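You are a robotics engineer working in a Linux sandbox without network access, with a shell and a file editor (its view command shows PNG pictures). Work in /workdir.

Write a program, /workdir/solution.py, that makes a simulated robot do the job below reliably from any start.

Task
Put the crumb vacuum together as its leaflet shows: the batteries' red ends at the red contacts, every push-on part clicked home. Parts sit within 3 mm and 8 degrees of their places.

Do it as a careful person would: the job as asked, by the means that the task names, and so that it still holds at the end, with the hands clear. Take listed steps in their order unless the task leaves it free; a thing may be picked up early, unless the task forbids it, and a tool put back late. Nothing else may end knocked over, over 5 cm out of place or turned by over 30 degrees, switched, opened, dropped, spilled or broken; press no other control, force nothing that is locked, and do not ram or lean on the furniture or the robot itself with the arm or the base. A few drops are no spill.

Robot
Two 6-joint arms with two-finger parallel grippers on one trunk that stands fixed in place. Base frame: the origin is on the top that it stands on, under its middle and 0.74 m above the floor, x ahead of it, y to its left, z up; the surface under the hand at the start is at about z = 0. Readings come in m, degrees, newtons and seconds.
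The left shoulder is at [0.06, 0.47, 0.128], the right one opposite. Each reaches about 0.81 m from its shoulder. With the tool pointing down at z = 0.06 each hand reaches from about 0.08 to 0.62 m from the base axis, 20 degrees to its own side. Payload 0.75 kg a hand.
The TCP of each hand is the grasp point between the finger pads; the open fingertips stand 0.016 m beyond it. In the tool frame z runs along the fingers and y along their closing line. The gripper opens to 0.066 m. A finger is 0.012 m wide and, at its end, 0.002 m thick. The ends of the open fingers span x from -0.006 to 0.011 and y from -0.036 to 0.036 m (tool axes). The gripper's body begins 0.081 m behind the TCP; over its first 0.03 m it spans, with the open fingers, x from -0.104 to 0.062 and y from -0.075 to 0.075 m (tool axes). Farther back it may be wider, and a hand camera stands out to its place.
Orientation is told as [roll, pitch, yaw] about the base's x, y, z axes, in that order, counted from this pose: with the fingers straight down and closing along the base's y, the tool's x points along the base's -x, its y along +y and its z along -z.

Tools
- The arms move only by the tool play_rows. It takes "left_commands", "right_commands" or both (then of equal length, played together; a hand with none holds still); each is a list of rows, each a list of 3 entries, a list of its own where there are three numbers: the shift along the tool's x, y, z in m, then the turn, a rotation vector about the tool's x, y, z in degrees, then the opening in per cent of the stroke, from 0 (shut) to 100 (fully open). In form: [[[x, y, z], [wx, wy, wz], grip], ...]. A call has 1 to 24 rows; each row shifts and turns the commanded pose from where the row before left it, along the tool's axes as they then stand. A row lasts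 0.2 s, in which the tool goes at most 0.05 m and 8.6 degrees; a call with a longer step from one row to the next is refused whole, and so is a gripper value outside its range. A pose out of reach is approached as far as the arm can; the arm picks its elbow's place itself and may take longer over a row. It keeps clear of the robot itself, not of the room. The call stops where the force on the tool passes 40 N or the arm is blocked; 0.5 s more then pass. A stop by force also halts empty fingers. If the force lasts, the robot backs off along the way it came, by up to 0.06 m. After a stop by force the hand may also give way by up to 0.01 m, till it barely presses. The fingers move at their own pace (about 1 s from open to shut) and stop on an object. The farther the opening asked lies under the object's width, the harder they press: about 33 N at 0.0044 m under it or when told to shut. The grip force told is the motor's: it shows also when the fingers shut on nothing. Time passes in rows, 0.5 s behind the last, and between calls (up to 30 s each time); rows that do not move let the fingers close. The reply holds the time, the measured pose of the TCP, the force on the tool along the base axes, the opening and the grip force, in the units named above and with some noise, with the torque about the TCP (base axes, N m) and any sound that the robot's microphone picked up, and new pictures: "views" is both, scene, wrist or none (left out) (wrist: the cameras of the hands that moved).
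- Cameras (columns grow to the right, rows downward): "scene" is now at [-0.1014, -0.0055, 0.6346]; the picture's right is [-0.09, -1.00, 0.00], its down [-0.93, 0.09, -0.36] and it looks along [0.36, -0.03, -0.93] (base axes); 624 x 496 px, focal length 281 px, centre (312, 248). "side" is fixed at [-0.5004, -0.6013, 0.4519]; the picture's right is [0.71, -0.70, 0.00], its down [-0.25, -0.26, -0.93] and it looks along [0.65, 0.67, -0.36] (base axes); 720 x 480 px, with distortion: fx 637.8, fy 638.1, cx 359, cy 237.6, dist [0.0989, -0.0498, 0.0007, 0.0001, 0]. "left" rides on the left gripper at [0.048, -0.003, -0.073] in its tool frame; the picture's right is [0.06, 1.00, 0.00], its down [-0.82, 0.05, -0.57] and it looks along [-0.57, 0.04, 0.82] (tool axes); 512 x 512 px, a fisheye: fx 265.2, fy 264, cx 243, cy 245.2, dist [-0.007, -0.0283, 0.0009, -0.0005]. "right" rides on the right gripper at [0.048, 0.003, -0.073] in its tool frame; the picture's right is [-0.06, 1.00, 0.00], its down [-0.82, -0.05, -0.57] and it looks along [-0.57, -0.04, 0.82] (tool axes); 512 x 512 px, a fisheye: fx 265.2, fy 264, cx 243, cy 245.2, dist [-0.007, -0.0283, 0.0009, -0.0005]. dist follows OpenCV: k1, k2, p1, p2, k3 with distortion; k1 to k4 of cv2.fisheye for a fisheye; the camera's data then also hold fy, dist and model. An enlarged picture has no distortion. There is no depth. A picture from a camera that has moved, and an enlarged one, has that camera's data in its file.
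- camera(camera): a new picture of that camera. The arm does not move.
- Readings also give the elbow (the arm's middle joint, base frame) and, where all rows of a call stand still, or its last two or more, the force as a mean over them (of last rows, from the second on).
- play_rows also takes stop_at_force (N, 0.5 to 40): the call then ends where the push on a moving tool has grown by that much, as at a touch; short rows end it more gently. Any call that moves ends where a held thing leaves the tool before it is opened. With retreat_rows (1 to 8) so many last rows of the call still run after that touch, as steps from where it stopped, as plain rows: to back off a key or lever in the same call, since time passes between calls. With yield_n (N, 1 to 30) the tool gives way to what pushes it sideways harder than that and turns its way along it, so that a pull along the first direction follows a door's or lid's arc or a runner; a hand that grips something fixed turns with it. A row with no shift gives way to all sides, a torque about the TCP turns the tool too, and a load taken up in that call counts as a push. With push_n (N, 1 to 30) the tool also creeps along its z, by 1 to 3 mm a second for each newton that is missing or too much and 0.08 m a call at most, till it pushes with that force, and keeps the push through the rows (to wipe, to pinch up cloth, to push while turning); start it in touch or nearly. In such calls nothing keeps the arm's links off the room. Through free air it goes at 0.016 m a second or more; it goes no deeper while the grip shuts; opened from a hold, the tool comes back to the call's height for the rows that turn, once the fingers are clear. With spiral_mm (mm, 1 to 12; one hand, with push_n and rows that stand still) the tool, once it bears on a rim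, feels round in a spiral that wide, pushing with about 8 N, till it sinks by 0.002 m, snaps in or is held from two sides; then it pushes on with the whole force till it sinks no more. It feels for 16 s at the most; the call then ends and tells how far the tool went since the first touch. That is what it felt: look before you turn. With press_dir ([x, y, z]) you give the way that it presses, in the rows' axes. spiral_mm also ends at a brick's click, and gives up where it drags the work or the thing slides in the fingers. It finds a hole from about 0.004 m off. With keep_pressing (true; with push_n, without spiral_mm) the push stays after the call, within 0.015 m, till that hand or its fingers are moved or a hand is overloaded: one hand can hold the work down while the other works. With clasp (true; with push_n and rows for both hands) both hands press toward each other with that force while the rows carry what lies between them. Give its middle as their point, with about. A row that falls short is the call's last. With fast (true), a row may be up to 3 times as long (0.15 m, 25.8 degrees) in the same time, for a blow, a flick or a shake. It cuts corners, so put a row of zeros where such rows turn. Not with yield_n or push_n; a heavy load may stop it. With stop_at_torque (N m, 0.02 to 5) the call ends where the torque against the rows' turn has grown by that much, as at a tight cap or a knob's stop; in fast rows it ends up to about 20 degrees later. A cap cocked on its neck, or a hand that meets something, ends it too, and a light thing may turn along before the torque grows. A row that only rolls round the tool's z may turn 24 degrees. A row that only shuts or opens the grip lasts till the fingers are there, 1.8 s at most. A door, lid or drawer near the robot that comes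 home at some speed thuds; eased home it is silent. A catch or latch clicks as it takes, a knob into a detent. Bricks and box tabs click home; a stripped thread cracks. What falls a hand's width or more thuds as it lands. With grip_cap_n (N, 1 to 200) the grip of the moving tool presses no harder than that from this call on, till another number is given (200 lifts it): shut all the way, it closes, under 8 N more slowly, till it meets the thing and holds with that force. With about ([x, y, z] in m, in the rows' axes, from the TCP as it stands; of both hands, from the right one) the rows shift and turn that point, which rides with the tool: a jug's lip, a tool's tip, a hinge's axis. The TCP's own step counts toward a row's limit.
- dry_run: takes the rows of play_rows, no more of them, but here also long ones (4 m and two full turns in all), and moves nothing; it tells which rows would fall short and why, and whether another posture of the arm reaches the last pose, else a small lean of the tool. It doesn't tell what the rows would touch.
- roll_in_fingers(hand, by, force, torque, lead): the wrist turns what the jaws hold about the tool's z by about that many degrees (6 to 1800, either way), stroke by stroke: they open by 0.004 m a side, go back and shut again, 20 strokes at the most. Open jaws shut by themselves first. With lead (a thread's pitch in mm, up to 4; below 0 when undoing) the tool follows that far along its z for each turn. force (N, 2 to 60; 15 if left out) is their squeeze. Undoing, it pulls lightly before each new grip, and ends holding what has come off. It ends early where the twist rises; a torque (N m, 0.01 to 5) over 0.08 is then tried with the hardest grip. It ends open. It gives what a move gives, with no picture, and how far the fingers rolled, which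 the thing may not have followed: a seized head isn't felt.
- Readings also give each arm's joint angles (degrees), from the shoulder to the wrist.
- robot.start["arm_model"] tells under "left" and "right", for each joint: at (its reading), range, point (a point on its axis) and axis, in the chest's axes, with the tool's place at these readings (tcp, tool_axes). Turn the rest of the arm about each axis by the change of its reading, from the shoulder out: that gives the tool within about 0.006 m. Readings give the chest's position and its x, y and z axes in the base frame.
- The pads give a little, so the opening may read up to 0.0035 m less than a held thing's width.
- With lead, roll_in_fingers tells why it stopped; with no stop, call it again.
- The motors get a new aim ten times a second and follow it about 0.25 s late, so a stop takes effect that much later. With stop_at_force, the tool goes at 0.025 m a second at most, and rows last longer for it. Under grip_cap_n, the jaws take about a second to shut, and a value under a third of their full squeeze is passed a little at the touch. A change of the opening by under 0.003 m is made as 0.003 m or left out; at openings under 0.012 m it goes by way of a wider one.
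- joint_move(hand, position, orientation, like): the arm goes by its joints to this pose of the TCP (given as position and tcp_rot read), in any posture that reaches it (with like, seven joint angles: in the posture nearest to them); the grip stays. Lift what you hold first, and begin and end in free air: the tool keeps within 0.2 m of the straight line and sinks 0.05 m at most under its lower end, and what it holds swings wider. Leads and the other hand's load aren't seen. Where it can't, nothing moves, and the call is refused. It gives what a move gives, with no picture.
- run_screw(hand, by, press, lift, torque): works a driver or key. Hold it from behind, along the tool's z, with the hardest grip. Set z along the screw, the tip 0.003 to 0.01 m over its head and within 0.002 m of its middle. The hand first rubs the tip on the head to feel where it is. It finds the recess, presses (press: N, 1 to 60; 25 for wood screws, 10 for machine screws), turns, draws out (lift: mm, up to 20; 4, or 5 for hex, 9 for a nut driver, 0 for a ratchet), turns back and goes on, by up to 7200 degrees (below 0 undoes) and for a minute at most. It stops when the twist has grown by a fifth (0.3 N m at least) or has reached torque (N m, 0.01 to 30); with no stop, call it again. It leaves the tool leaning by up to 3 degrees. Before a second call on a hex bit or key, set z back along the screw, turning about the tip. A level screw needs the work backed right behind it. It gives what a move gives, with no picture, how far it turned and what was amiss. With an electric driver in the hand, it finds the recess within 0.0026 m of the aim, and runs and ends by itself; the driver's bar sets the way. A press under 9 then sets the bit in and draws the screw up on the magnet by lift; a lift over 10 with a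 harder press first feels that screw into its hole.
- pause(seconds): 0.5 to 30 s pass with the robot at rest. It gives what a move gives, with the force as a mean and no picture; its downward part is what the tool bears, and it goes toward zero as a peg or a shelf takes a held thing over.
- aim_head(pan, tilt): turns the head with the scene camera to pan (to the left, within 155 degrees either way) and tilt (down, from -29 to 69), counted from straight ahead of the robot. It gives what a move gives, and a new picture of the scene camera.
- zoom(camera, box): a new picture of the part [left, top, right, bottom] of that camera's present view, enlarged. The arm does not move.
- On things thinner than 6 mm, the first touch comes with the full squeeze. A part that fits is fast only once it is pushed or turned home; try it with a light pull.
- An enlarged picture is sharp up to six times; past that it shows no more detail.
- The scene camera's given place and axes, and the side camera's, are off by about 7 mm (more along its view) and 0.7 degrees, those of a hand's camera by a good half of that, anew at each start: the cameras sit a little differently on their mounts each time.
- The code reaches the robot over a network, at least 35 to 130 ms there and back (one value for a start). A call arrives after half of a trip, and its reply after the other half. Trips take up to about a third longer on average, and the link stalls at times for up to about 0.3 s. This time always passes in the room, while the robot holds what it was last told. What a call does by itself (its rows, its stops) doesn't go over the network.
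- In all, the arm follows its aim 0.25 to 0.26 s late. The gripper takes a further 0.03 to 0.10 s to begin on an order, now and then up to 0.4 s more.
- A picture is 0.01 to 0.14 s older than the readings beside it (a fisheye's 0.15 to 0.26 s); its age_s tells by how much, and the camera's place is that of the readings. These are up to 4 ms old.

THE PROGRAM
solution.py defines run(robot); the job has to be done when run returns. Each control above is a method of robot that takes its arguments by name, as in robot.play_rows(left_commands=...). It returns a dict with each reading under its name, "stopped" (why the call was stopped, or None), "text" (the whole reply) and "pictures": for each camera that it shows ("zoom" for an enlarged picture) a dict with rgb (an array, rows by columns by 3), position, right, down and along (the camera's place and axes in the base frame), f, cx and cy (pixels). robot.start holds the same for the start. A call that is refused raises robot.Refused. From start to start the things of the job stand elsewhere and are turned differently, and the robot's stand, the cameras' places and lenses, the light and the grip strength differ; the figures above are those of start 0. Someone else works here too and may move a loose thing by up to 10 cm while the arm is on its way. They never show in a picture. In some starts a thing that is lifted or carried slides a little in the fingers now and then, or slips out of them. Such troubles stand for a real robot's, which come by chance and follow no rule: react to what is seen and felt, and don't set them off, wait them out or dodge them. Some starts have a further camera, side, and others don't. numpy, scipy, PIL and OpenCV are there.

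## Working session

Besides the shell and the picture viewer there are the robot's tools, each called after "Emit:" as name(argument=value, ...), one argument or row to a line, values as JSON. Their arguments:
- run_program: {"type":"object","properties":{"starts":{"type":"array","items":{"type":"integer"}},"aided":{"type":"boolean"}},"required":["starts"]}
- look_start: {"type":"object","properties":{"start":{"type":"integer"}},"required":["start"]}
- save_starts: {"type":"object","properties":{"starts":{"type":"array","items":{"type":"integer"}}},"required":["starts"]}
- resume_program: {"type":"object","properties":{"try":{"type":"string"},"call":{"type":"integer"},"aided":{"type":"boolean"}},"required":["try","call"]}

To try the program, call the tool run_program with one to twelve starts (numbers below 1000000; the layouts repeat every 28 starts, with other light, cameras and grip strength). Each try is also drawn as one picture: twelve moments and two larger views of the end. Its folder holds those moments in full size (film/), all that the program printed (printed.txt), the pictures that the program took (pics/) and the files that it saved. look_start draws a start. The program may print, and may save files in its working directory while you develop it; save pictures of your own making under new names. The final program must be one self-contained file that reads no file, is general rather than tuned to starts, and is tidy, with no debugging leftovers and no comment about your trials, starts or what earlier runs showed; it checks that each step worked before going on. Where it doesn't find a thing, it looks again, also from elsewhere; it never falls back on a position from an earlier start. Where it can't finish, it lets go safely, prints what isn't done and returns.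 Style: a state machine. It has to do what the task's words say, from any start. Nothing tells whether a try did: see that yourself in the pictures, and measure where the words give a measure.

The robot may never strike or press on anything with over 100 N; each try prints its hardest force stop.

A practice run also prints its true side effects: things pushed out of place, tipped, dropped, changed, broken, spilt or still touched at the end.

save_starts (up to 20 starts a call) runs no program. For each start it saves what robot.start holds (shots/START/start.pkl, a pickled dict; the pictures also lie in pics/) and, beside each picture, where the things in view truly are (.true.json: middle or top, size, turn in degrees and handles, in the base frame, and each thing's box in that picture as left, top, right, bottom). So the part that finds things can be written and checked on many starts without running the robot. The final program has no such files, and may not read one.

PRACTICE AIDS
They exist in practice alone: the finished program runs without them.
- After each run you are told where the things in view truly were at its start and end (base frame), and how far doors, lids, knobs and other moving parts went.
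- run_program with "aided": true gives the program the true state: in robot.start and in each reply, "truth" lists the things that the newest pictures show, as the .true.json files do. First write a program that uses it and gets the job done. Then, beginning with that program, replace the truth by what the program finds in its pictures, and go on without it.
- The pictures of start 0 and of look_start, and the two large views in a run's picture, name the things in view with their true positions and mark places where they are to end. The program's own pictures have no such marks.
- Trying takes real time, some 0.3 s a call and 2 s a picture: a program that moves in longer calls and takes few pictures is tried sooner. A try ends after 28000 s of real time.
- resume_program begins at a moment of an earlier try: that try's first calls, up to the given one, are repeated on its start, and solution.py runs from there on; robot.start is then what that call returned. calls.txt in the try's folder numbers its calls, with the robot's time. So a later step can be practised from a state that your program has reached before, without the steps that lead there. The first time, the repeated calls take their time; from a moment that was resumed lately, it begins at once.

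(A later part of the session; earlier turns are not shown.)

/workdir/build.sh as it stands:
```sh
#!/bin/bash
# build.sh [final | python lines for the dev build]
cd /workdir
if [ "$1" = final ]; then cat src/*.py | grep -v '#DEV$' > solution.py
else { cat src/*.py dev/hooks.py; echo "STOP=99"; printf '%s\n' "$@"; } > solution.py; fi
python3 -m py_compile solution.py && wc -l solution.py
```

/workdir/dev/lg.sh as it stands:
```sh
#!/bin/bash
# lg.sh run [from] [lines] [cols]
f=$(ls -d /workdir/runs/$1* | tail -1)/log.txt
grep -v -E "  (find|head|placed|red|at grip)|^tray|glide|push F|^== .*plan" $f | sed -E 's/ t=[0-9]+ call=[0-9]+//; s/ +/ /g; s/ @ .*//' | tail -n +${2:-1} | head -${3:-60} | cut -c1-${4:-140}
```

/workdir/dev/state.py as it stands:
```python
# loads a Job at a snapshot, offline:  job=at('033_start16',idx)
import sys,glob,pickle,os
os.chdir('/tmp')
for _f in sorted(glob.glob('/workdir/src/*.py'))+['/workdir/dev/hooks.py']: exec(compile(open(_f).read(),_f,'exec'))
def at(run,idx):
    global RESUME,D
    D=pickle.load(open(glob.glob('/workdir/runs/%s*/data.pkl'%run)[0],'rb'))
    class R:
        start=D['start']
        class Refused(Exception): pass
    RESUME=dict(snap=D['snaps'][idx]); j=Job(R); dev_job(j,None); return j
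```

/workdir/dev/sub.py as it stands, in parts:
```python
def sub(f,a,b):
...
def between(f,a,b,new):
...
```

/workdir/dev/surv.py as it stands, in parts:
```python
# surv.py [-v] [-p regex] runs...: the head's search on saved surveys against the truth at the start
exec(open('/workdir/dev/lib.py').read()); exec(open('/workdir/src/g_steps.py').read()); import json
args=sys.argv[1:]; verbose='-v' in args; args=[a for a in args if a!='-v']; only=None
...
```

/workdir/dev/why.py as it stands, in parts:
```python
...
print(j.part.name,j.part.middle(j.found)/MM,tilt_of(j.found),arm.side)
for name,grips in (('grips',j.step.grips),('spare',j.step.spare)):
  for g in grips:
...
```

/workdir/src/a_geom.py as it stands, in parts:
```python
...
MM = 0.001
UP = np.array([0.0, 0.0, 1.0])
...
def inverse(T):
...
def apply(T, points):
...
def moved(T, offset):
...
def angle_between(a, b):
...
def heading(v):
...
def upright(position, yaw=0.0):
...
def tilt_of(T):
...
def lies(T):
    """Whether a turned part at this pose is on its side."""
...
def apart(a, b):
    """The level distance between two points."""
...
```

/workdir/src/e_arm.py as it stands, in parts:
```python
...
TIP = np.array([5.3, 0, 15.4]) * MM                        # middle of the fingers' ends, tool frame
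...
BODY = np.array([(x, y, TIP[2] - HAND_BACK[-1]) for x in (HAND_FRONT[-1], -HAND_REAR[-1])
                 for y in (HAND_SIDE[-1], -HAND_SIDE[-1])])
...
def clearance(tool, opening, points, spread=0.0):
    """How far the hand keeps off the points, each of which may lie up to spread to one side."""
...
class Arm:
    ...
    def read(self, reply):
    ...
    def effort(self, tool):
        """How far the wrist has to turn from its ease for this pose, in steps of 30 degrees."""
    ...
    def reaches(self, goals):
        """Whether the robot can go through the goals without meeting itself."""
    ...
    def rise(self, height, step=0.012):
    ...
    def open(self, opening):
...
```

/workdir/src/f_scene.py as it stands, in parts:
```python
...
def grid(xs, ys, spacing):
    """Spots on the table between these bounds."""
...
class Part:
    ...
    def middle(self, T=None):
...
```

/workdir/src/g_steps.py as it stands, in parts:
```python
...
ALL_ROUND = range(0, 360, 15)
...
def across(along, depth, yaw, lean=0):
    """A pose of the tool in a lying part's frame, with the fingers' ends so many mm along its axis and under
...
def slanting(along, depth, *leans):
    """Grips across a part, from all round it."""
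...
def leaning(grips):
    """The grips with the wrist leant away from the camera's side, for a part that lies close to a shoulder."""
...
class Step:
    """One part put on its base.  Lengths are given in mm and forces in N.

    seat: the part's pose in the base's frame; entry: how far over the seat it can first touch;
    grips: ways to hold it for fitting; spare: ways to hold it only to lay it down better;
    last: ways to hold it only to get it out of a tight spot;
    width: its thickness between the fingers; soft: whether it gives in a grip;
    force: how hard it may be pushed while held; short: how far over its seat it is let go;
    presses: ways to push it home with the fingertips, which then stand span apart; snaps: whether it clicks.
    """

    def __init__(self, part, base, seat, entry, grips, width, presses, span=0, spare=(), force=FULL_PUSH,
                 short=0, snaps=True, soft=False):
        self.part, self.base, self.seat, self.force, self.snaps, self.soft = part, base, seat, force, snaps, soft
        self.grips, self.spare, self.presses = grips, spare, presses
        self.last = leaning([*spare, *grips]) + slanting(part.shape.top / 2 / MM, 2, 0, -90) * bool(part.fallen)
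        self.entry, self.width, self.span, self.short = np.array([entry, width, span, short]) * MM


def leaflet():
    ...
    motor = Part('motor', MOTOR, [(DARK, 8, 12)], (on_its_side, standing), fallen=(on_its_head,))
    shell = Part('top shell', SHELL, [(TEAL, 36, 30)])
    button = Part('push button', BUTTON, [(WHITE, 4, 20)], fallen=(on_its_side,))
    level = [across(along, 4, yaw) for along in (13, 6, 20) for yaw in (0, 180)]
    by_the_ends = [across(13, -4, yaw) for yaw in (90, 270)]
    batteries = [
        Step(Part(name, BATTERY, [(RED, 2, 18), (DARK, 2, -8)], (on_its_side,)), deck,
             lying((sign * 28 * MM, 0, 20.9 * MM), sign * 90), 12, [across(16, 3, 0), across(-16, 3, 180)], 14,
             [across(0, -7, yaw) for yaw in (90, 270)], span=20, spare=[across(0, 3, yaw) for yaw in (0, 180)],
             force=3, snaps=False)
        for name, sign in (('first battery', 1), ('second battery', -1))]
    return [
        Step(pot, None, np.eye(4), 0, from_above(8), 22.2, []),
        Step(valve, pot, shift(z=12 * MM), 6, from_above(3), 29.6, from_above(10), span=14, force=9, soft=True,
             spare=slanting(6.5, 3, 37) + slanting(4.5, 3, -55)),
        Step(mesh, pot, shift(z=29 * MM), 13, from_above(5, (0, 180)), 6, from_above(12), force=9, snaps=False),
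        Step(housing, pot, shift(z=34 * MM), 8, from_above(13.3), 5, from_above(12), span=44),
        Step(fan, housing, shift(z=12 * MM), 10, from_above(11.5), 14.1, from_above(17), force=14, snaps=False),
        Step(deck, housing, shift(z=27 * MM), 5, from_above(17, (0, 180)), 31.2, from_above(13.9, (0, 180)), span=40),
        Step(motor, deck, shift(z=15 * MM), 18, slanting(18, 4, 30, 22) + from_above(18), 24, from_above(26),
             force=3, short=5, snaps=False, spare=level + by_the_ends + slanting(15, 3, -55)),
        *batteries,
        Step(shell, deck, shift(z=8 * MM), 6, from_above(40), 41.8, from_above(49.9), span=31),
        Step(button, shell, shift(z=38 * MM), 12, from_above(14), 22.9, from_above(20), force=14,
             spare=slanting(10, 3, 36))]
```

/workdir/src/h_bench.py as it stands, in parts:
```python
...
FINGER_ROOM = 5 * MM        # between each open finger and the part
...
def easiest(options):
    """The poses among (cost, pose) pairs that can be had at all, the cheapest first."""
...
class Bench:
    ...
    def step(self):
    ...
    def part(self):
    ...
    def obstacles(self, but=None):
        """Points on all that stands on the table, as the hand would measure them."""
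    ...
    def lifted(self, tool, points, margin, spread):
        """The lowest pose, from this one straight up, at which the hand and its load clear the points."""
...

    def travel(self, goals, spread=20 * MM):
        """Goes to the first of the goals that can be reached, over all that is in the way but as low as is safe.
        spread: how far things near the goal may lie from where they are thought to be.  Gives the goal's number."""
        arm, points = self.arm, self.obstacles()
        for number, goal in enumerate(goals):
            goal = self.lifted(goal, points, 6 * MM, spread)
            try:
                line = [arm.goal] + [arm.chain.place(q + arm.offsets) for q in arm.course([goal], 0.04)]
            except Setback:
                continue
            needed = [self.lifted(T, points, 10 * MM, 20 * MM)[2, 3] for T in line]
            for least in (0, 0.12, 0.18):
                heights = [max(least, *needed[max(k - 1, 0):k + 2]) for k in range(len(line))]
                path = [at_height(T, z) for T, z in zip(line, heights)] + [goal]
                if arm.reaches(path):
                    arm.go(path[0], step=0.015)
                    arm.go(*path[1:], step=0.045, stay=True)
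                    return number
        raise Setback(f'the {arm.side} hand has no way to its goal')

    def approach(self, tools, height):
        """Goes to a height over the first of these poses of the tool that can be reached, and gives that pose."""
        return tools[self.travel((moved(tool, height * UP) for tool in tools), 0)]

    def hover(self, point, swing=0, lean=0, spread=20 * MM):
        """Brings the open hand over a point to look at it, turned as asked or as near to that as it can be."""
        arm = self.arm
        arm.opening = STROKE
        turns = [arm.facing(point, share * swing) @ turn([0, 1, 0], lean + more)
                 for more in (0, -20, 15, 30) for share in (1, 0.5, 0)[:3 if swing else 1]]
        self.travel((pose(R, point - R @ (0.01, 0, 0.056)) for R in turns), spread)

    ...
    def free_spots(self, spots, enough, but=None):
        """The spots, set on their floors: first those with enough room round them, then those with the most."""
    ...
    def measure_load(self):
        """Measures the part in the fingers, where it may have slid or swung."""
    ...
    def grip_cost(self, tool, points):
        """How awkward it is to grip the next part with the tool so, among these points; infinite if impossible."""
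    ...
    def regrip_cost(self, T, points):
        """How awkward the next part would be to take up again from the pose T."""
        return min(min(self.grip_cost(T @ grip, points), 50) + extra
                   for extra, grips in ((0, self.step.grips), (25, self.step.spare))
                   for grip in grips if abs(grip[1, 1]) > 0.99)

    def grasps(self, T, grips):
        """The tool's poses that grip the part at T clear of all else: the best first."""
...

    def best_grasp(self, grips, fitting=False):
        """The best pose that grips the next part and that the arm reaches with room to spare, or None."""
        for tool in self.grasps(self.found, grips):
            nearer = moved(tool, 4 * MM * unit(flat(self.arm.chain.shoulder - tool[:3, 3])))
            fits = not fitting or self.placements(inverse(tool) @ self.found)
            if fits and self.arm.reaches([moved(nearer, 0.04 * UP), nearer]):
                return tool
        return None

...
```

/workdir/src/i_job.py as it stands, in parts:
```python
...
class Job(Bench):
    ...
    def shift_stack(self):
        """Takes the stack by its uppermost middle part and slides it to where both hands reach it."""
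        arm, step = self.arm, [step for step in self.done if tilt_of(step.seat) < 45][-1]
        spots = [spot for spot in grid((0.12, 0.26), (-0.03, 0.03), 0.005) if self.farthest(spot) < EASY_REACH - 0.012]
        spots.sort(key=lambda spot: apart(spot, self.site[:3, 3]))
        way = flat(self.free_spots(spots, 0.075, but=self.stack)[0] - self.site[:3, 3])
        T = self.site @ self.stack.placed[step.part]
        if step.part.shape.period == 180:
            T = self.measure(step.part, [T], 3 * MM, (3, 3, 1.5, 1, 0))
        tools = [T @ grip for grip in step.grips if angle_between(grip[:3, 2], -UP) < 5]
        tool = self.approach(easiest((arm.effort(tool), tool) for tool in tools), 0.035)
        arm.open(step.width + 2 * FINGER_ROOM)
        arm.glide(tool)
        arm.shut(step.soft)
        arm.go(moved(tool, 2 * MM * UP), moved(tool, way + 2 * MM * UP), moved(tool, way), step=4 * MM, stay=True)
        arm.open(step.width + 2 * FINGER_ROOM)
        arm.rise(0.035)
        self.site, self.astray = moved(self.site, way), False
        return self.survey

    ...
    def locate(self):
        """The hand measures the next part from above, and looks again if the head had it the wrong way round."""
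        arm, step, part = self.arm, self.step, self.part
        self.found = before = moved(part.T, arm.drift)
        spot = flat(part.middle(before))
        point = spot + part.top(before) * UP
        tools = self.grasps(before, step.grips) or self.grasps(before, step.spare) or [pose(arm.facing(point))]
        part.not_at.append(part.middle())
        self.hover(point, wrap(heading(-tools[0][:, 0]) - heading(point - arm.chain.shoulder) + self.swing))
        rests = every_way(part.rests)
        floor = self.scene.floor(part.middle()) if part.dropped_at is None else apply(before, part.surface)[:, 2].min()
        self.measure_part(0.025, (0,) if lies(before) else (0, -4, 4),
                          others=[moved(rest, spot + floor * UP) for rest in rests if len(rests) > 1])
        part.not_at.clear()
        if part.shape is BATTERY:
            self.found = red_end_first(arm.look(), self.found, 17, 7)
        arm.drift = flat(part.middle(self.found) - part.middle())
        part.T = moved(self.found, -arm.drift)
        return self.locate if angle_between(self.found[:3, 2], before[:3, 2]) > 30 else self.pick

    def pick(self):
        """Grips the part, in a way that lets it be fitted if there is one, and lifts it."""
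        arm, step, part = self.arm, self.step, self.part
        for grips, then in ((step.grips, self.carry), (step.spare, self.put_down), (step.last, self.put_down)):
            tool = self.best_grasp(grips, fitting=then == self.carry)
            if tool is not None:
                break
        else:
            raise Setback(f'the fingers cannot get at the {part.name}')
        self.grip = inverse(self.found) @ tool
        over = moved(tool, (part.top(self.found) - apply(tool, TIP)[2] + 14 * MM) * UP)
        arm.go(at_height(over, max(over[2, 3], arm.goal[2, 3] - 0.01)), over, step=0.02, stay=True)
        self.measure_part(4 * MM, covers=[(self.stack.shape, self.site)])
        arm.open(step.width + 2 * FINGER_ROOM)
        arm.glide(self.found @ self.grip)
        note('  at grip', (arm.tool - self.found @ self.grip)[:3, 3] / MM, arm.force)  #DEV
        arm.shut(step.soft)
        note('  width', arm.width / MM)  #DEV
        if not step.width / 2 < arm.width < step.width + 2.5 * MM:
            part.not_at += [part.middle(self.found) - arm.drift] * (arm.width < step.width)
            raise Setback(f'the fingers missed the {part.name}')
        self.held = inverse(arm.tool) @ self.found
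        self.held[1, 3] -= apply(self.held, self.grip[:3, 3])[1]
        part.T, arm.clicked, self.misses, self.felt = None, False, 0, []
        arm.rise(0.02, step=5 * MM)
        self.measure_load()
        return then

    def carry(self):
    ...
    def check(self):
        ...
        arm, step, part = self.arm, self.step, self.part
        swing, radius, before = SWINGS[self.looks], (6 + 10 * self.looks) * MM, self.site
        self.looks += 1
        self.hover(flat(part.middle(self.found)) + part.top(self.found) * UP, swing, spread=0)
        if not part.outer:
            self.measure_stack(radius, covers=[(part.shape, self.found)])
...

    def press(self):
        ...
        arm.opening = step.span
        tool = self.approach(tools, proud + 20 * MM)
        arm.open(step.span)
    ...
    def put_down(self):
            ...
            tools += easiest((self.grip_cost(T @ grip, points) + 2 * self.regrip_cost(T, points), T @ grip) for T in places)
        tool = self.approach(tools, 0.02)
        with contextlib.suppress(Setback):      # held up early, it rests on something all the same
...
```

View /workdir/v/a.png

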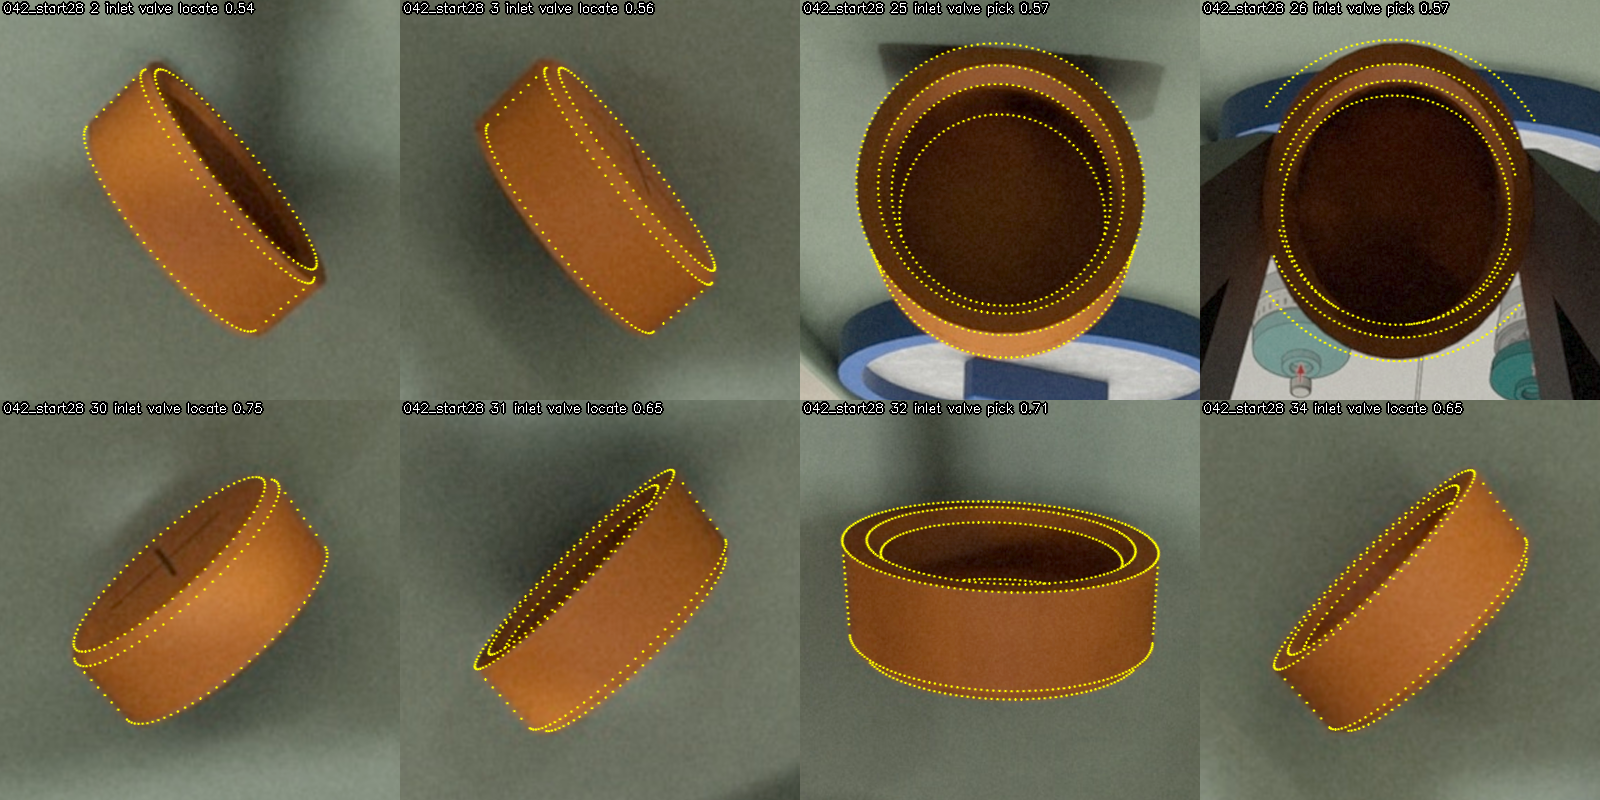

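```bash
cd /workdir && cat > dev/whyput.py <<'E'
exec(open('/workdir/dev/state.py').read())
j=at(sys.argv[1],int(sys.argv[2])); self=j; arm,step,part=j.arm,j.step,j.part
shoulder, points = arm.chain.shoulder, self.obstacles()
spots = [spot for spot in grid((0.08, 0.3), (0.1, 0.36), 0.02) * (1, np.sign(shoulder[1]), 1) if apart(spot, part.middle(self.found)) > 0.03]
spots.sort(key=lambda spot: abs(apart(spot, shoulder) - 0.3))
spots = self.free_spots(spots, part.shape.size + 0.025)[:12:3]; print(spots/MM)
for rest, grip in itertools.product(part.rests, (inverse(self.held), self.grip)):
    grip = upright((0, 0, 0), -heading(grip[:, 2]) * lies(rest)) @ grip
    t=rest@grip
    print('rest tilt %.0f lean %.0f slope %.0f body %.1f tip'%(tilt_of(rest),angle_between(t[:3,2],-UP),abs(angle_between(t[:3,1],UP)-90),apply(t,BODY)[:,2].min()/MM), apply(t,TIP)/MM)
    for spot in spots:
        print('  ',' '.join('%3.0f'%min(99,self.grip_cost(upright(spot,yaw)@t,points)) for yaw in ALL_ROUND))
        if '-r' in sys.argv: print('  r',' '.join('%3.0f'%(clearance(upright(spot,yaw)@t,j.step.width+2*FINGER_ROOM,points)/MM) for yaw in ALL_ROUND))
E
python3 dev/whyput.py 042_start28 27 -r; python3 dev/why.py 042_start28 26 | grep -v inf;  python3 dev/why.py 042_start28 37
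```

```text
[[110. 330.   4.]
 [110. 310.   4.]
 [130. 290.   4.]
 [250. 230.   4.]]
rest tilt 0 lean 147 slope 2 body -99.5 tip [ 3.38 -0.13  6.69]
    99  99  99  99  99  99  99  99  99  99  99  99  99  99  99  99  99  99  99  99  99  99  99  99
  r   6   5   3  -2  -3  -2  -0   4   6   7   2  -1  -1  -1   3   7   7   9  13  20  19  16  15  10
    99  99  99  99  99  99  99  99  99  99  99  99  99  99  99  99  99  99  99  99  99  99  99  99
  r  -4  -8  -9 -10  -9  -9 -10  -7  -4  -3  -5  -7  -9  -9  -9  -9  -8  -5  -1   3   8   8   6  -0
    99  99  99  99  99  99  99  99  99  99  99  99  99  99  99  99  99  99  99  99  99  99  99  99
  r -10  -9  -9 -10 -10 -10 -10 -10  -9 -10 -10 -10 -10 -10  -9  -9  -9  -9  -9  -9 -10 -10 -10  -9
    99  99  99  99  99  99  99  99  99  99  99  99  99  99  99  99  99  99  99  99  99  99  99  99
  r  -1   2   1   0   1   5   1   0   0   4   7   5   7  10   8   3   3   5  -0  -2  -1   1  -0  -1
rest tilt 0 lean 145 slope 0 body -99.3 tip [3.  0.  4.5]
    99  99  99  99  99  99  99  99  99  99  99  99  99  99  99  99  99  99  99  99  99  99  99  99
  r   8   7   5  -0  -2  -1   0   0   0   0   0  -1  -1  -1   3   7   7  10  13  19  18  16  14  10
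    99  99  99  99  99  99  99  99  99  99  99  99  99  99  99  99  99  99  99  99  99  99  99  99
  r  -4  -7  -9  -8  -9  -9  -8  -6  -3  -2  -5  -7  -8  -8  -9  -8  -8  -5  -1   3   8   8   5  -0
    99  99  99  99  99  99  99  99  99  99  99  99  99  99  99  99  99  99  99  99  99  99  99  99
  r  -9  -9  -9  -9  -9  -9  -9  -9  -9  -9  -9  -9  -9  -9  -9  -9  -9  -9  -9  -9  -9  -9  -9  -9
    99  99  99  99  99  99  99  99  99  99  99  99  99  99  99  99  99  99  99  99  99  99  99  99
  r   0   0   0  -0   0   5   1   0   0   4   7   1   7   1   7   4   4   6   1  -0   0   0   0   0
rest tilt 90 lean 57 slope 3 body 6.7 tip [ 1.69 -0.29 11.43]
   -10  -4   3  99  99  99  99  99  99  99  99  99  99  99  99  99  99 -10  99  99  99  99  99  99
  r   7   3   1  -1  -1  -3   6  -8 -22 -23 -26 -27 -26 -26 -28 -30  -6   7  11   8   6   5   5   6
    -7  -5   3   8  99  99  99  99  99  99  99  99  99  99  99  99  99  99  99  99  99  99  99   9
  r   4   4   1  -1  -1  -2  -0   2 -16 -23 -24 -26 -27 -26 -26 -29 -27  -2   8   7   3   1   0  -1
     9  11  10  99  99  99  99  99  99  99  99  99  99  99  99  99  99  99  99  99  99  99  10  99
  r  -1  -2  -1  -2  -3   2   2   1 -13 -21 -22 -24 -25 -25 -25 -27 -28 -28 -15   3   0  -1  -2  -3
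    99  -1  -0   4   7  10  99  99  99  99  99  99  99  99  99  99  99  99  99  99  99  99  99  99
  r -16   2   2   1  -0  -1  -3  -0  -1 -27 -51 -68 -66 -67 -31 -12 -23 -24 -25 -27 -23 -24 -25 -28
rest tilt 90 lean 55 slope 0 body 15.3 tip [-0.5  0.  11.8]
   -11 -11 -11 -10 -10  99  99  99  99  99  99  99  99  99  99  99  99 -11  99  99  99  99 -11 -11
  r  11   7   5   7   7   7   7  -7 -19 -19 -19 -19 -22 -22 -22 -22  -6  10  14  11   9   7   7   8
    -6 -11 -11 -10 -10  99  99  99  99  99  99  99  99  99  99  99  99  99  99  99  99  99 -11 -11
  r   3   5   5   5   6   5   6   5 -12 -19 -19 -19 -21 -22 -22 -22 -22  -2  10  14  14   7   7   9
   -10 -11 -11 -10 -10 -10  99  99  99  99  99  99  99  99  99  99  99  99  99  99  99  99 -11  -1
  r   5   7   5   5   7   5   4   2  -9 -12 -18 -19 -19 -22 -22 -22 -22 -22 -14   6   6   6   5   2
    99  -8 -11 -11 -10 -10 -10  -7  99  99  99  99  99  99  99  99  99  99  99  99  99  99  99  99
  r -12   4   7   7   6   7   6   4   5 -13 -40 -54 -58 -54 -25 -11 -20 -18 -19 -19 -21 -20 -20 -20
rest tilt 180 lean 33 slope 2 body 15.6 tip [3.38 0.13 3.31]
   -13 -13 -13 -14 -14 -14 -14  -9  99  99  99  99  99  99  99  99  99 -12  99  99  99  99 -12 -13
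  r  10   9  10   9  10  12  10   3  -2 -21 -24 -25 -26 -27 -29 -18  -3   9  14  14  10   8   7   8
    -6  -9 -10  -9  -9  -9 -10 -14   0  99  99  99  99  99  99  99  99   8  99  99  99 -12 -12 -13
  r   3   4   4   3   4   3   4   5   0 -18 -21 -24 -25 -27 -28 -30  -5  -2   5   8   8   8  11   7
    -7  -7  -7  -7  -7  -7  -7   3  99  99  99  99  99  99  99  99  99  99  99   5  -3  -5  -6  -2
  r   3   3   3   3   3   3   3  -1  -4  -9 -11 -21 -24 -25 -26 -29 -30 -12  -9  -0   3   3   3   1
    99   2 -13 -13 -13 -13  -8  -2  -4 -13 -14 -13 -13 -13  -3  99  99  99  99  99  99  99  99  99
  r  -8   0   5   8   8   6   3   1   2   5   7   6   6   8   2  -6  -8 -24 -26 -28 -25 -27 -28 -10
rest tilt 180 lean 35 slope 0 body 14.1 tip [ 3.  -0.   5.5]
   -14 -14 -14 -14 -14 -14 -14  -4  99  99  99  99  99  99  99  99   1 -13  99  99  99  99 -13 -13
  r  11  10   7   7   7   8   9   1 -14 -29 -28 -28 -33 -33 -32 -18   0  13  17  15  11   9   9   9
    -6 -12 -14 -13 -13 -13 -13 -15   2  99  99  99  99  99  99  99  99   0  99  99  99 -13 -13 -13
  r   3   5   5   5   5   5   4   6  -1 -27 -29 -29 -28 -34 -33 -34  -3   1   7  11  10   9  11   8
   -12 -12 -12 -13 -12 -12 -13  -2  99  99  99  99  99  99  99  99  99  99  99  99  99 -11 -10  -2
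  r   4   5   4   5   4   4   4   1  -5 -10 -24 -28 -27 -29 -32 -34 -33 -11  -7   2   5   4   4   1
    99  -4 -13 -13 -10 -14 -14  -8 -10 -15 -14 -14 -14 -14  -2  99  99  99  99  99  99  99  99  99
  r  -7   2   7   7   4   8   5   3   3   6   6   6   7   8   1  -7  -9 -31 -29 -30 -33 -32 -32  -9
inlet valve [ 91.47 172.02  15.18] 90.0 left
spare lean 37 slope 0 toward -180 body 16 room 4 [ 61.  16. 122.  35.  67.  40.] cost -9.5
spare lean 55 slope 0 toward 0 body 16 room 9 [116.  21. 125. -50.  74. 148.] cost -10.9
inlet valve [112.21 313.6   18.6 ] 90.0 left
spare lean 37 slope 0 toward -162 body 19 room -29 [ 32.  -3. 148.  31.  64.  29.] cost inf
spare lean 40 slope 15 toward 179 body -0 room -27 [ 39.   3. 142.  24.  70.  46.] cost inf
spare lean 40 slope 15 toward -143 body -0 room -40 [ 24.  -7. 155.  39.  61.   8.] cost inf
spare lean 55 slope 0 toward 18 body 19 room 6 [118.  10. 145. -36.  75. 162.] cost -10.7
spare lean 56 slope 15 toward 28 body -0 room -8 [113.  13. 140. -32.  78. 145.] cost inf
spare lean 56 slope 15 toward 8 body -0 room 10 None cost inf
```

```bash
cd /workdir && python3 - <<'E'
exec(open('/workdir/dev/sub.py').read())
sub('g_steps.py',"spare=slanting(6.5, 3, 37) + slanting(4.5, 3, -55))","spares=(slanting(6.5, 3, 37), slanting(4.5, 3, -55)))")
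sub('g_steps.py',"spare=slanting(10, 3, 36))]","spares=(slanting(10, 3, 36),))]")
sub('g_steps.py',"spare=level + by_the_ends + slanting(15, 3, -55)),","spares=(level + by_the_ends, slanting(15, 3, -55))),")
sub('g_steps.py',"spare=[across(0, 3, yaw) for yaw in (0, 180)],","spares=([across(0, 3, yaw) for yaw in (0, 180)],),")
sub('g_steps.py',"span=0, spare=(), force","span=0, spares=(), force")
sub('g_steps.py',"""        self.grips, self.spare, self.presses = grips, spare, presses
        self.last = leaning([*spare, *grips]) + slanting(part.shape.top / 2 / MM, 2, 0, -90) * bool(part.fallen)
""","""        anyhow = slanting(part.shape.top / 2 / MM, 2, 0, -90) if part.fallen else []
        self.grips, self.presses = grips, presses
        self.spares = [*spares, leaning(sum(spares[:1], grips)) + anyhow]
""")
sub('g_steps.py',"""spare: ways to hold it only to lay it down better;
    last: ways to hold it only to get it out of a tight spot;
""","""spares: sets of ways to hold it only to lay it down better, the best first;
""")
sub('i_job.py',"""        for grips, then in ((step.grips, self.carry), (step.spare, self.put_down), (step.last, self.put_down)):
            tool = self.best_grasp(grips, fitting=then == self.carry)
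""","""        for grips in (step.grips, *step.spares):
            tool = self.best_grasp(grips)
""")
sub('i_job.py',"""        part.T, arm.clicked, self.misses, self.felt = None, False, 0, []
        arm.rise(0.02, step=5 * MM)
        self.measure_load()
        return then
""","""        part.T, arm.clicked, self.misses, self.looks, self.felt = None, False, 0, 0, []
        arm.rise(0.02, step=5 * MM)
        self.measure_load()
        return self.carry if grips is step.grips else self.put_down
""")
sub('h_bench.py',"def best_grasp(self, grips, fitting=False):","def best_grasp(self, grips):")
sub('h_bench.py',"fits = not fitting or self.placements","fits = grips is not self.step.grips or self.placements")
sub('h_bench.py',"for extra, grips in ((0, self.step.grips), (25, self.step.spare))","for extra, grips in zip((0, 25, 50), (self.step.grips, *self.step.spares))")
sub('i_job.py',"self.grasps(before, step.spare) or","self.grasps(before, step.spares[0]) or")
sub('i_job.py',"""        floor = self.scene.floor(part.middle()) if part.dropped_at is None else apply(before, part.surface)[:, 2].min()
""","""        floor, lowest = self.scene.floor(part.middle()), apply(before, part.surface)[:, 2].min()
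        floor = lowest if part.dropped_at is not None and lowest > floor + 5 * MM else floor
""")
sub('i_job.py',"""        return self.locate if angle_between(self.found[:3, 2], before[:3, 2]) > 30 else self.pick
""","""        self.looks += 1
        return self.locate if angle_between(self.found[:3, 2], before[:3, 2]) > 30 and self.looks < 3 else self.pick
""")
sub('h_bench.py',"def travel(self, goals, spread=20 * MM):","def travel(self, goals, spread=20 * MM, short=0.0):")
sub('h_bench.py',"""        spread: how far things near the goal may lie from where they are thought to be.  Gives the goal's number.\"\"\"""","""        spread: how far things near the goal may lie from where they are thought to be; short: how far over the
        goal the hand stops.  Gives that goal.\"\"\"""")
sub('h_bench.py',"""        for number, goal in enumerate(goals):
            goal = self.lifted(goal, points, 6 * MM, spread)
""","""        for end in goals:
            goal = self.lifted(moved(end, short * UP), points, 6 * MM, spread)
""")
sub('h_bench.py',"if arm.reaches(path):","if arm.reaches(path + [end] * bool(short)):")
sub('h_bench.py',"return number","return end")
between('h_bench.py',"    def approach(self, tools, height):","    def hover(","")
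sub('i_job.py',"self.approach(easiest((arm.effort(tool), tool) for tool in tools), 0.035)","self.travel(easiest((arm.effort(tool), tool) for tool in tools), 0, 0.035)")
sub('i_job.py',"self.approach(tools, proud + 20 * MM)","self.travel(tools, 0, proud + 20 * MM)")
sub('i_job.py',"self.approach(tools, 0.02)","self.travel(tools, 0, 0.02)")
E
grep -n "approach\|\.spare\b" src/*.py; sed -n '/def hover/,+3p;/def travel/,+25p' src/h_bench.py; sed -i "s/(('grips',j.step.grips),('spare',j.step.spare))/enumerate([j.step.grips,*j.step.spares])/" dev/why.py
python3 resume.py 040_start28 7 "STOP=2" "MOST_STATES=60"
```

```text
    def travel(self, goals, spread=20 * MM, short=0.0):
        """Goes to the first of the goals that can be reached, over all that is in the way but as low as is safe.
        spread: how far things near the goal may lie from where they are thought to be; short: how far over the
        goal the hand stops.  Gives that goal."""
        arm, points = self.arm, self.obstacles()
        for end in goals:
            goal = self.lifted(moved(end, short * UP), points, 6 * MM, spread)
            try:
                line = [arm.goal] + [arm.chain.place(q + arm.offsets) for q in arm.course([goal], 0.04)]
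            except Setback:
                continue
            needed = [self.lifted(T, points, 10 * MM, 20 * MM)[2, 3] for T in line]
            for least in (0, 0.12, 0.18):
                heights = [max(least, *needed[max(k - 1, 0):k + 2]) for k in range(len(line))]
                path = [at_height(T, z) for T, z in zip(line, heights)] + [goal]
                if arm.reaches(path + [end] * bool(short)):
                    arm.go(path[0], step=0.015)
                    arm.go(*path[1:], step=0.045, stay=True)
                    return end
        raise Setback(f'the {arm.side} hand has no way to its goal')

    def hover(self, point, swing=0, lean=0, spread=20 * MM):
    def hover(self, point, swing=0, lean=0, spread=20 * MM):
        """Brings the open hand over a point to look at it, turned as asked or as near to that as it can be."""
        """Brings the open hand over a point to look at it, turned as asked or as near to that as it can be."""
        arm = self.arm
        arm = self.arm
        arm.opening = STROKE
        arm.opening = STROKE
        turns = [arm.facing(point, share * swing) @ turn([0, 1, 0], lean + more)
1956 solution.py
try 040_start28 call 104 pick t 169.0
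```

Emit:
resume_program(
  try="040_start28",
  call=104,
  aided=true,
)

```text
start 28: the program ran to its end; ended at 432 s after 214 calls; force stops 0; side effects: none; picture: runs/043_start28/film.png
truly, at the start (base frame, m): dust pot middle [0.231, 0.002, 0.021], turned 79.0 degrees; mesh filter middle [0.197, 0.175, 0.01], turned 61.0 degrees; fan wheel middle [0.082, 0.256, 0.013], turned 76.0 degrees; small motor middle [0.016, -0.262, 0.012], turned 48.0 degrees; red-tipped battery middle [0.102, -0.158, 0.011], turned -87.0 degrees; red-tipped battery middle [0.105, -0.208, 0.011], turned -87.0 degrees; inlet valve middle [0.045, 0.151, 0.009], turned 132.0 degrees; fan housing middle [0.215, 0.32, 0.02], turned -87.0 degrees; battery deck middle [0.237, -0.179, 0.019], turned -87.0 degrees; top shell middle [0.243, -0.303, 0.029], turned -87.0 degrees; push button middle [0.075, -0.334, 0.014], turned -117.0 degrees; crumb vacuum leaflet middle [0.464, 0.071, 0.133], turned -95.0 degrees; green parts tray middle [0.18, -0.244, 0.011], turned -87.0 degrees; green parts tray middle [0.158, 0.255, 0.007], turned -87.0 degrees; yellow cloth middle [0.318, -0.552, 0.019], its own corners [[0.415, -0.626, 0.001], [0.371, -0.531, 0.001], [0.205, -0.461, 0.001], [0.344, -0.548, 0.047]], 27% lying open; white parts tray middle [0.338, 0.12, -0.221], turned -90.0 degrees
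truly, at the end (base frame, m): dust pot middle [0.232, 0.002, 0.021], turned 79.0 degrees; mesh filter middle [0.233, 0.001, 0.035], turned 110.0 degrees; fan wheel middle [0.081, 0.255, 0.013], turned 76.0 degrees; small motor middle [0.016, -0.262, 0.012], turned 48.0 degrees; red-tipped battery middle [0.102, -0.158, 0.011], turned -87.0 degrees; red-tipped battery middle [0.105, -0.208, 0.011], turned -87.0 degrees; inlet valve middle [0.233, 0.002, 0.018], turned 151.0 degrees; fan housing middle [0.215, 0.319, 0.02], turned -87.0 degrees; battery deck middle [0.237, -0.179, 0.019], turned -87.0 degrees; top shell middle [0.243, -0.303, 0.029], turned -87.0 degrees; push button middle [0.075, -0.334, 0.014], turned -117.0 degrees; crumb vacuum leaflet middle [0.464, 0.071, 0.133], turned -95.0 degrees; green parts tray middle [0.18, -0.244, 0.011], turned -87.0 degrees; yellow cloth middle [0.318, -0.552, 0.019], its own corners [[0.415, -0.626, 0.001], [0.371, -0.531, 0.001], [0.205, -0.461, 0.001], [0.344, -0.548, 0.047]], 27% lying open; green parts tray middle [0.157, 0.255, 0.007], turned -88.0 degrees; blue parts tray middle [0.338, -0.14, -0.22], turned -90.0 degrees
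```

```bash
cd /workdir && sed -i 's/grep -v -E "  (find/grep -v -E "  (DRY|find/' dev/lg.sh; dev/lg.sh 043 1 100 150
```

```text
== [0] pick inlet valve cpu=1
 fit#0 inlet valve sup 0.69 n 614 at [96.2 81.2 6.7] d [-2.3 0.8 0.3] tilt 179.6 true [98. 77. 5.] 180
 width 24.8
 fit#1 inlet valve sup 0.73 n 516 at [96.5 84.6 27. ] d [-0.2 0.5 -0.4] tilt 179.5 true [98. 81. 26.] 180
== [1] put_down inlet valve cpu=6
== [3] locate inlet valve cpu=21
 fit#2 inlet valve sup 0.64 n 296 at [ 91.7 173.1 18.7] d [5.5 3.9 5.7] tilt 89.8 true [ 91. 170. 19.] 90
== [4] pick inlet valve cpu=23
 fit#3 inlet valve sup 0.79 n 381 at [ 89.8 174.8 18.6] d [-2. 1.6 -0.1] tilt 90.1 true [ 91. 170. 19.] 90
 width 24.5
 fit#4 inlet valve sup 0.87 n 260 at [ 92.1 174.8 39.9] d [-0.4 0.2 0.5] tilt 89.9 true [ 93. 170. 39.] 89
== [5] put_down inlet valve cpu=25
== [7] locate inlet valve cpu=44
 fit#5 inlet valve sup 0.79 n 218 at [150.7 228.5 8.7] d [-0.3 0.5 2.5] tilt 0.8 true [151. 224. 9.] 0
== [8] pick inlet valve cpu=45
 fit#6 inlet valve sup 0.86 n 437 at [151.2 228.4 9.3] d [ 0.4 -0. 0.6] tilt 0.7 true [151. 224. 9.] 0
 width 24.8
 fit#7 inlet valve sup 0.73 n 332 at [150.2 228. 30.5] d [ 1.2 0. -0.8] tilt 0.7 true [150. 224. 31.] 0
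== [9] carry inlet valve cpu=49
 fit#8 inlet valve sup 0.77 n 332 at [228.8 8.5 41.4] d [1. 0.1 0.5] tilt 0.6 true [227. 4. 41.] 1
 fit#9 dust pot sup 0.67 n 698 at [232.6 7. 20.6] d [0.5 0.4 0. ] tilt 0.2 true [231. 2. 21.] 0
== [10] insert inlet valve cpu=54
 left -1.553 False
== [11] check inlet valve cpu=54
 fit#10 dust pot sup 0.75 n 1175 at [233.2 7. 20.7] d [ 0.6 -0. 0.1] tilt 0.2 true [231. 2. 21.] 0
 fit#11 inlet valve sup 0.93 n 392 at [233.6 6.9 18. ] d [ 0.4 -0.3 1.3] tilt 0.6 true [232. 2. 18.] 0
 sits [ 0.36 -0.13 1.32] 0.188
== [12] accept inlet valve cpu=55
== [14] locate mesh filter cpu=55
 fit#12 mesh filter sup 0.86 n 435 at [197.9 178.6 7.8] d [-2.3 2.7 0.2] tilt 1.0 true [197. 174. 10.] 0
== [15] pick mesh filter cpu=56
 fit#13 mesh filter sup 0.84 n 435 at [197.5 178.6 7.9] d [-0.4 0. 0.1] tilt 0.6 true [197. 174. 10.] 0
 width 4.7
 fit#14 mesh filter sup 0.85 n 314 at [198.6 180.1 27.3] d [ 1.2 -0.4 -0.3] tilt 0.4 true [198. 176. 30.] 0
== [16] carry mesh filter cpu=57
 fit#15 mesh filter sup 0.85 n 315 at [281.8 8.1 66.2] d [ 0.8 -0.2 0. ] tilt 0.1 true [280. 3. 69.] 1
 fit#16 dust pot sup 0.76 n 490 at [233.5 6.9 20.2] d [ 0.3 -0.1 -0.5] tilt 0.1 true [231. 2. 21.] 0
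 fit#17 mesh filter sup 0.84 n 314 at [196.4 -25. 65.3] d [0.9 0.1 0. ] tilt 1.4 true [194. -29. 67.] 1
 fit#18 dust pot sup 0.78 n 466 at [233.6 6.8 20.6] d [ 0. -0.1 0.4] tilt 0.2 true [231. 2. 21.] 0
== [17] insert mesh filter cpu=60
 left -0.206 False
== [18] check mesh filter cpu=60
 fit#19 dust pot sup 0.82 n 805 at [234.8 6.4 20.9] d [ 1.2 -0.5 0.5] tilt 0.1 true [232. 2. 21.] 0
 fit#20 mesh filter sup 0.86 n 642 at [235.2 5.8 33.2] d [0.6 0.4 0.3] tilt 0.2 true [233. 1. 35.] 0
 sits [ 0.46 -0.66 0.29] 0.14
== [19] accept mesh filter cpu=61
```

```bash
cd /workdir && grep -h "DROP" runs/038_*/log.txt runs/039_*/log.txt | cut -c1-170; python3 resume.py 038_start38 9 "STOP=1" "MOST_STATES=40"
```

```text
DROP inlet valve 5 17 from [130.46  89.92  38.77] to [98. 77.  5.] tilt 180 stack [232.6    6.88]
DROP inlet valve 6 12 from [166.87  47.41  61.54] to [110.  77.   5.] tilt 180 stack [189.63  -2.74]
DROP inlet valve 7 10 from [170.94  29.58  58.57] to [123.  85.   5.] tilt 180 stack [182.35  16.15]
DROP inlet valve 8 11 from [188.95  24.5   62.59] to [166.  49.  47.] tilt 0 stack [197.86  10.3 ]
DROP motor 19 24 from [188.74 -29.4  119.57] to [276. -18.  12.] tilt 90 stack [185.09  -9.23]
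DROP motor 15 22 from [196.11 -25.64 119.64] to [383.   3.  12.] tilt 90 stack [184.65  16.18]
DROP mesh filter 6 9 from [231.83  29.86  67.92] to [218.  59.  10.] tilt 5 stack [178.45  15.27]
DROP fan housing 9 15 from [228.53  72.28  75.43] to [202.  92.  27.] tilt 13 stack [177.05  12.53]
DROP fan wheel 13 16 from [175.48  30.56  86.96] to [129.  57.  75.] tilt 0 stack [176.86  13.8 ]
DROP battery deck 7 12 from [125.84  -7.1   98.5 ] to [148. -66.  51.] tilt 60 stack [138.43   6.02]
DROP mesh filter 10 12 from [265.04   5.16  68.36] to [244.  31.  48.] tilt 0 stack [217.25   8.21]
DROP battery deck 7 15 from [197.47 -16.32  92.75] to [220. -94.  26.] tilt 15 stack [218.7   16.36]
DROP motor 6 22 from [ 113.29 -237.78   63.6 ] to [ 103. -283.   34.] tilt 89 stack [218.08  16.12]
1956 solution.py
try 038_start38 call 68 recover t 119.0
```

Emit:
resume_program(
  try="038_start38",
  call=68,
  aided=true,
)

```text
start 38: the program ran to its end; ended at 258 s after 89 calls; force stops 0; side effects: none; picture: runs/044_start38/film.png
truly, at the start (base frame, m): dust pot middle [0.189, 0.008, 0.021], turned 64.0 degrees; mesh filter middle [0.215, 0.172, 0.01], turned -93.0 degrees; fan wheel middle [0.092, 0.301, 0.013], turned -93.0 degrees; small motor middle [0.214, -0.377, 0.012], turned 2.0 degrees; red-tipped battery middle [0.094, -0.136, 0.011], turned -90.0 degrees; red-tipped battery middle [0.094, -0.186, 0.011], turned -90.0 degrees; inlet valve middle [0.112, 0.16, 0.009], turned -82.0 degrees; fan housing middle [0.207, 0.306, 0.02], turned -3.0 degrees; battery deck middle [0.228, -0.163, 0.019], turned -90.0 degrees; top shell middle [0.228, -0.287, 0.029], turned -90.0 degrees; push button middle [0.058, -0.329, 0.014], turned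 136.0 degrees; crumb vacuum leaflet middle [0.455, 0.069, 0.133], turned -85.0 degrees; green parts tray middle [0.168, -0.225, 0.011], turned -90.0 degrees; green parts tray middle [0.159, 0.238, 0.007], turned -93.0 degrees; yellow cloth middle [0.319, -0.551, 0.019], its own corners [[0.415, -0.625, 0.001], [0.371, -0.531, 0.001], [0.205, -0.461, 0.001], [0.344, -0.548, 0.047]], 27% lying open; fuse cap middle [0.243, 0.05, -0.217], turned -90.0 degrees
truly, at the end (base frame, m): dust pot middle [0.194, -0.001, 0.021], turned 64.0 degrees; mesh filter middle [0.215, 0.172, 0.01], turned -93.0 degrees; fan wheel middle [0.092, 0.301, 0.013], turned -93.0 degrees; small motor middle [0.214, -0.377, 0.012], turned 2.0 degrees; red-tipped battery middle [0.094, -0.136, 0.011], turned -90.0 degrees; red-tipped battery middle [0.094, -0.186, 0.011], turned -90.0 degrees; inlet valve middle [0.194, -0.001, 0.017], turned -90.0 degrees; fan housing middle [0.207, 0.306, 0.02], turned -3.0 degrees; battery deck middle [0.228, -0.163, 0.019], turned -90.0 degrees; top shell middle [0.228, -0.287, 0.029], turned -90.0 degrees; push button middle [0.058, -0.329, 0.014], turned 136.0 degrees; green parts tray middle [0.168, -0.225, 0.011], turned -90.0 degrees; green parts tray middle [0.159, 0.238, 0.007], turned -93.0 degrees; crumb vacuum leaflet middle [0.455, 0.069, 0.133], turned -85.0 degrees; yellow cloth middle [0.319, -0.551, 0.019], its own corners [[0.415, -0.625, 0.001], [0.371, -0.531, 0.001], [0.205, -0.461, 0.001], [0.344, -0.548, 0.047]], 27% lying open; fuse cap middle [0.243, 0.05, -0.217], turned -90.0 degrees
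```

```bash
cd /workdir && dev/lg.sh 044 1 60 150; python3 resume.py 039_start40 26 "STOP=2" "MOST_STATES=45"
```

```text
== [0] recover inlet valve cpu=1
== [1] look_around inlet valve cpu=1
 fit#0 inlet valve sup 0.70 n 70 at [175.4 50.1 45.6] d [175.4 50.1 40.6] tilt 1.6 true [166. 49. 47.] 0
== [3] inspect inlet valve cpu=5
 fit#1 dust pot sup 0.53 n 775 at [198.4 9.7 21.6] d [-1.6 0.4 0.3] tilt 0.3 true [189. 8. 21.] 0
== [5] locate inlet valve cpu=8
 fit#2 inlet valve sup 0.72 n 222 at [175.8 50.7 46.2] d [2.1 0.2 0.6] tilt 1.1 true [166. 49. 47.] 0
== [6] pick inlet valve cpu=9
 fit#3 inlet valve sup 0.69 n 448 at [175.9 50.4 47.5] d [-0. -0.3 1.3] tilt 0.7 true [166. 49. 47.] 0
 width 26.2
 fit#4 inlet valve sup 0.62 n 286 at [172.2 54. 67. ] d [-1.5 2.6 -0.7] tilt 16.2 true [163. 52. 67.] 28
== [7] carry inlet valve cpu=26
 fit#5 inlet valve sup 0.76 n 261 at [196.4 11.1 42.5] d [-0.6 -0.2 -0. ] tilt 4.5 true [187. 9. 42.] 11
 fit#6 dust pot sup 0.57 n 686 at [197.9 9.8 21.5] d [-0.6 0.2 -0.1] tilt 0.2 true [189. 8. 21.] 0
== [8] insert inlet valve cpu=33
 left 2.794 False
== [9] check inlet valve cpu=33
 fit#7 dust pot sup 0.52 n 860 at [202.8 1.5 21.2] d [ 4.8 -8.3 -0.3] tilt 0.2 true [194. -1. 21.] 0
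 fit#8 inlet valve sup 0.89 n 433 at [203.5 0.6 18.9] d [-1.5 8.8 1.7] tilt 0.4 true [194. -1. 18.] 0
 sits [ 0.75 -0.9 1.72] 0.232
== [10] press inlet valve cpu=40
 left 1.783 True
== [11] check inlet valve cpu=41
 fit#9 dust pot sup 0.68 n 1222 at [203.3 0.8 21.5] d [ 0.5 -0.5 0.3] tilt 0.2 true [194. -1. 21.] 0
 fit#10 inlet valve sup 0.89 n 403 at [203.4 0.6 17.6] d [-0.7 0.6 0.1] tilt 0.3 true [194. -1. 17.] 0
 sits [ 0.12 -0.28 0.07] 0.242
== [12] accept inlet valve cpu=43
1956 solution.py
try 039_start40 call 183 recover t 309.3
```

Emit:
resume_program(
  try="039_start40",
  call=183,
  aided=true,
)

```text
start 40: the program ran to its end; ended at 395 s after 73 calls; force stops 0; side effects: none; picture: runs/045_start40/film.png
truly, at the start (base frame, m): dust pot middle [0.247, 0.008, 0.021], turned 144.0 degrees; mesh filter middle [0.17, 0.167, 0.01], turned 74.0 degrees; fan wheel middle [0.075, 0.298, 0.013], turned 87.0 degrees; small motor middle [-0.037, -0.329, 0.012], turned 97.0 degrees; red-tipped battery middle [0.119, -0.137, 0.011], turned -91.0 degrees; red-tipped battery middle [0.118, -0.187, 0.011], turned -91.0 degrees; inlet valve middle [0.073, 0.199, 0.009], turned -99.0 degrees; fan housing middle [0.221, 0.305, 0.02], turned -99.0 degrees; battery deck middle [0.252, -0.166, 0.019], turned -91.0 degrees; top shell middle [0.251, -0.29, 0.029], turned -91.0 degrees; push button middle [0.154, -0.34, 0.014], turned 164.0 degrees; crumb vacuum leaflet middle [0.454, 0.025, 0.133], turned -93.0 degrees; green parts tray middle [0.191, -0.227, 0.011], turned -91.0 degrees; green parts tray middle [0.152, 0.253, 0.007], turned -99.0 degrees; yellow cloth middle [0.318, -0.552, 0.019], its own corners [[0.415, -0.626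, 0.001], [0.371, -0.531, 0.001], [0.205, -0.461, 0.001], [0.344, -0.548, 0.047]], 27% lying open
truly, at the end (base frame, m): dust pot middle [0.213, 0.006, 0.021], turned 144.0 degrees; mesh filter middle [0.213, 0.006, 0.035], turned 110.0 degrees; fan wheel middle [0.075, 0.298, 0.013], turned 87.0 degrees; small motor middle [-0.037, -0.329, 0.012], turned 97.0 degrees; red-tipped battery middle [0.119, -0.137, 0.011], turned -91.0 degrees; red-tipped battery middle [0.118, -0.187, 0.011], turned -91.0 degrees; inlet valve middle [0.213, 0.006, 0.017], turned -82.0 degrees; fan housing middle [0.221, 0.305, 0.02], turned -99.0 degrees; battery deck middle [0.252, -0.166, 0.019], turned -91.0 degrees; top shell middle [0.251, -0.29, 0.029], turned -91.0 degrees; push button middle [0.154, -0.34, 0.014], turned 164.0 degrees; crumb vacuum leaflet middle [0.454, 0.025, 0.133], turned -93.0 degrees; green parts tray middle [0.191, -0.227, 0.011], turned -91.0 degrees; yellow cloth middle [0.318, -0.552, 0.019], its own corners [[0.415, -0.626, 0.001], [0.371, -0.531, 0.001], [0.205, -0.461, 0.001], [0.344, -0.548, 0.047]], 27% lying open; green parts tray middle [0.152, 0.253, 0.007], turned -99.0 degrees
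```

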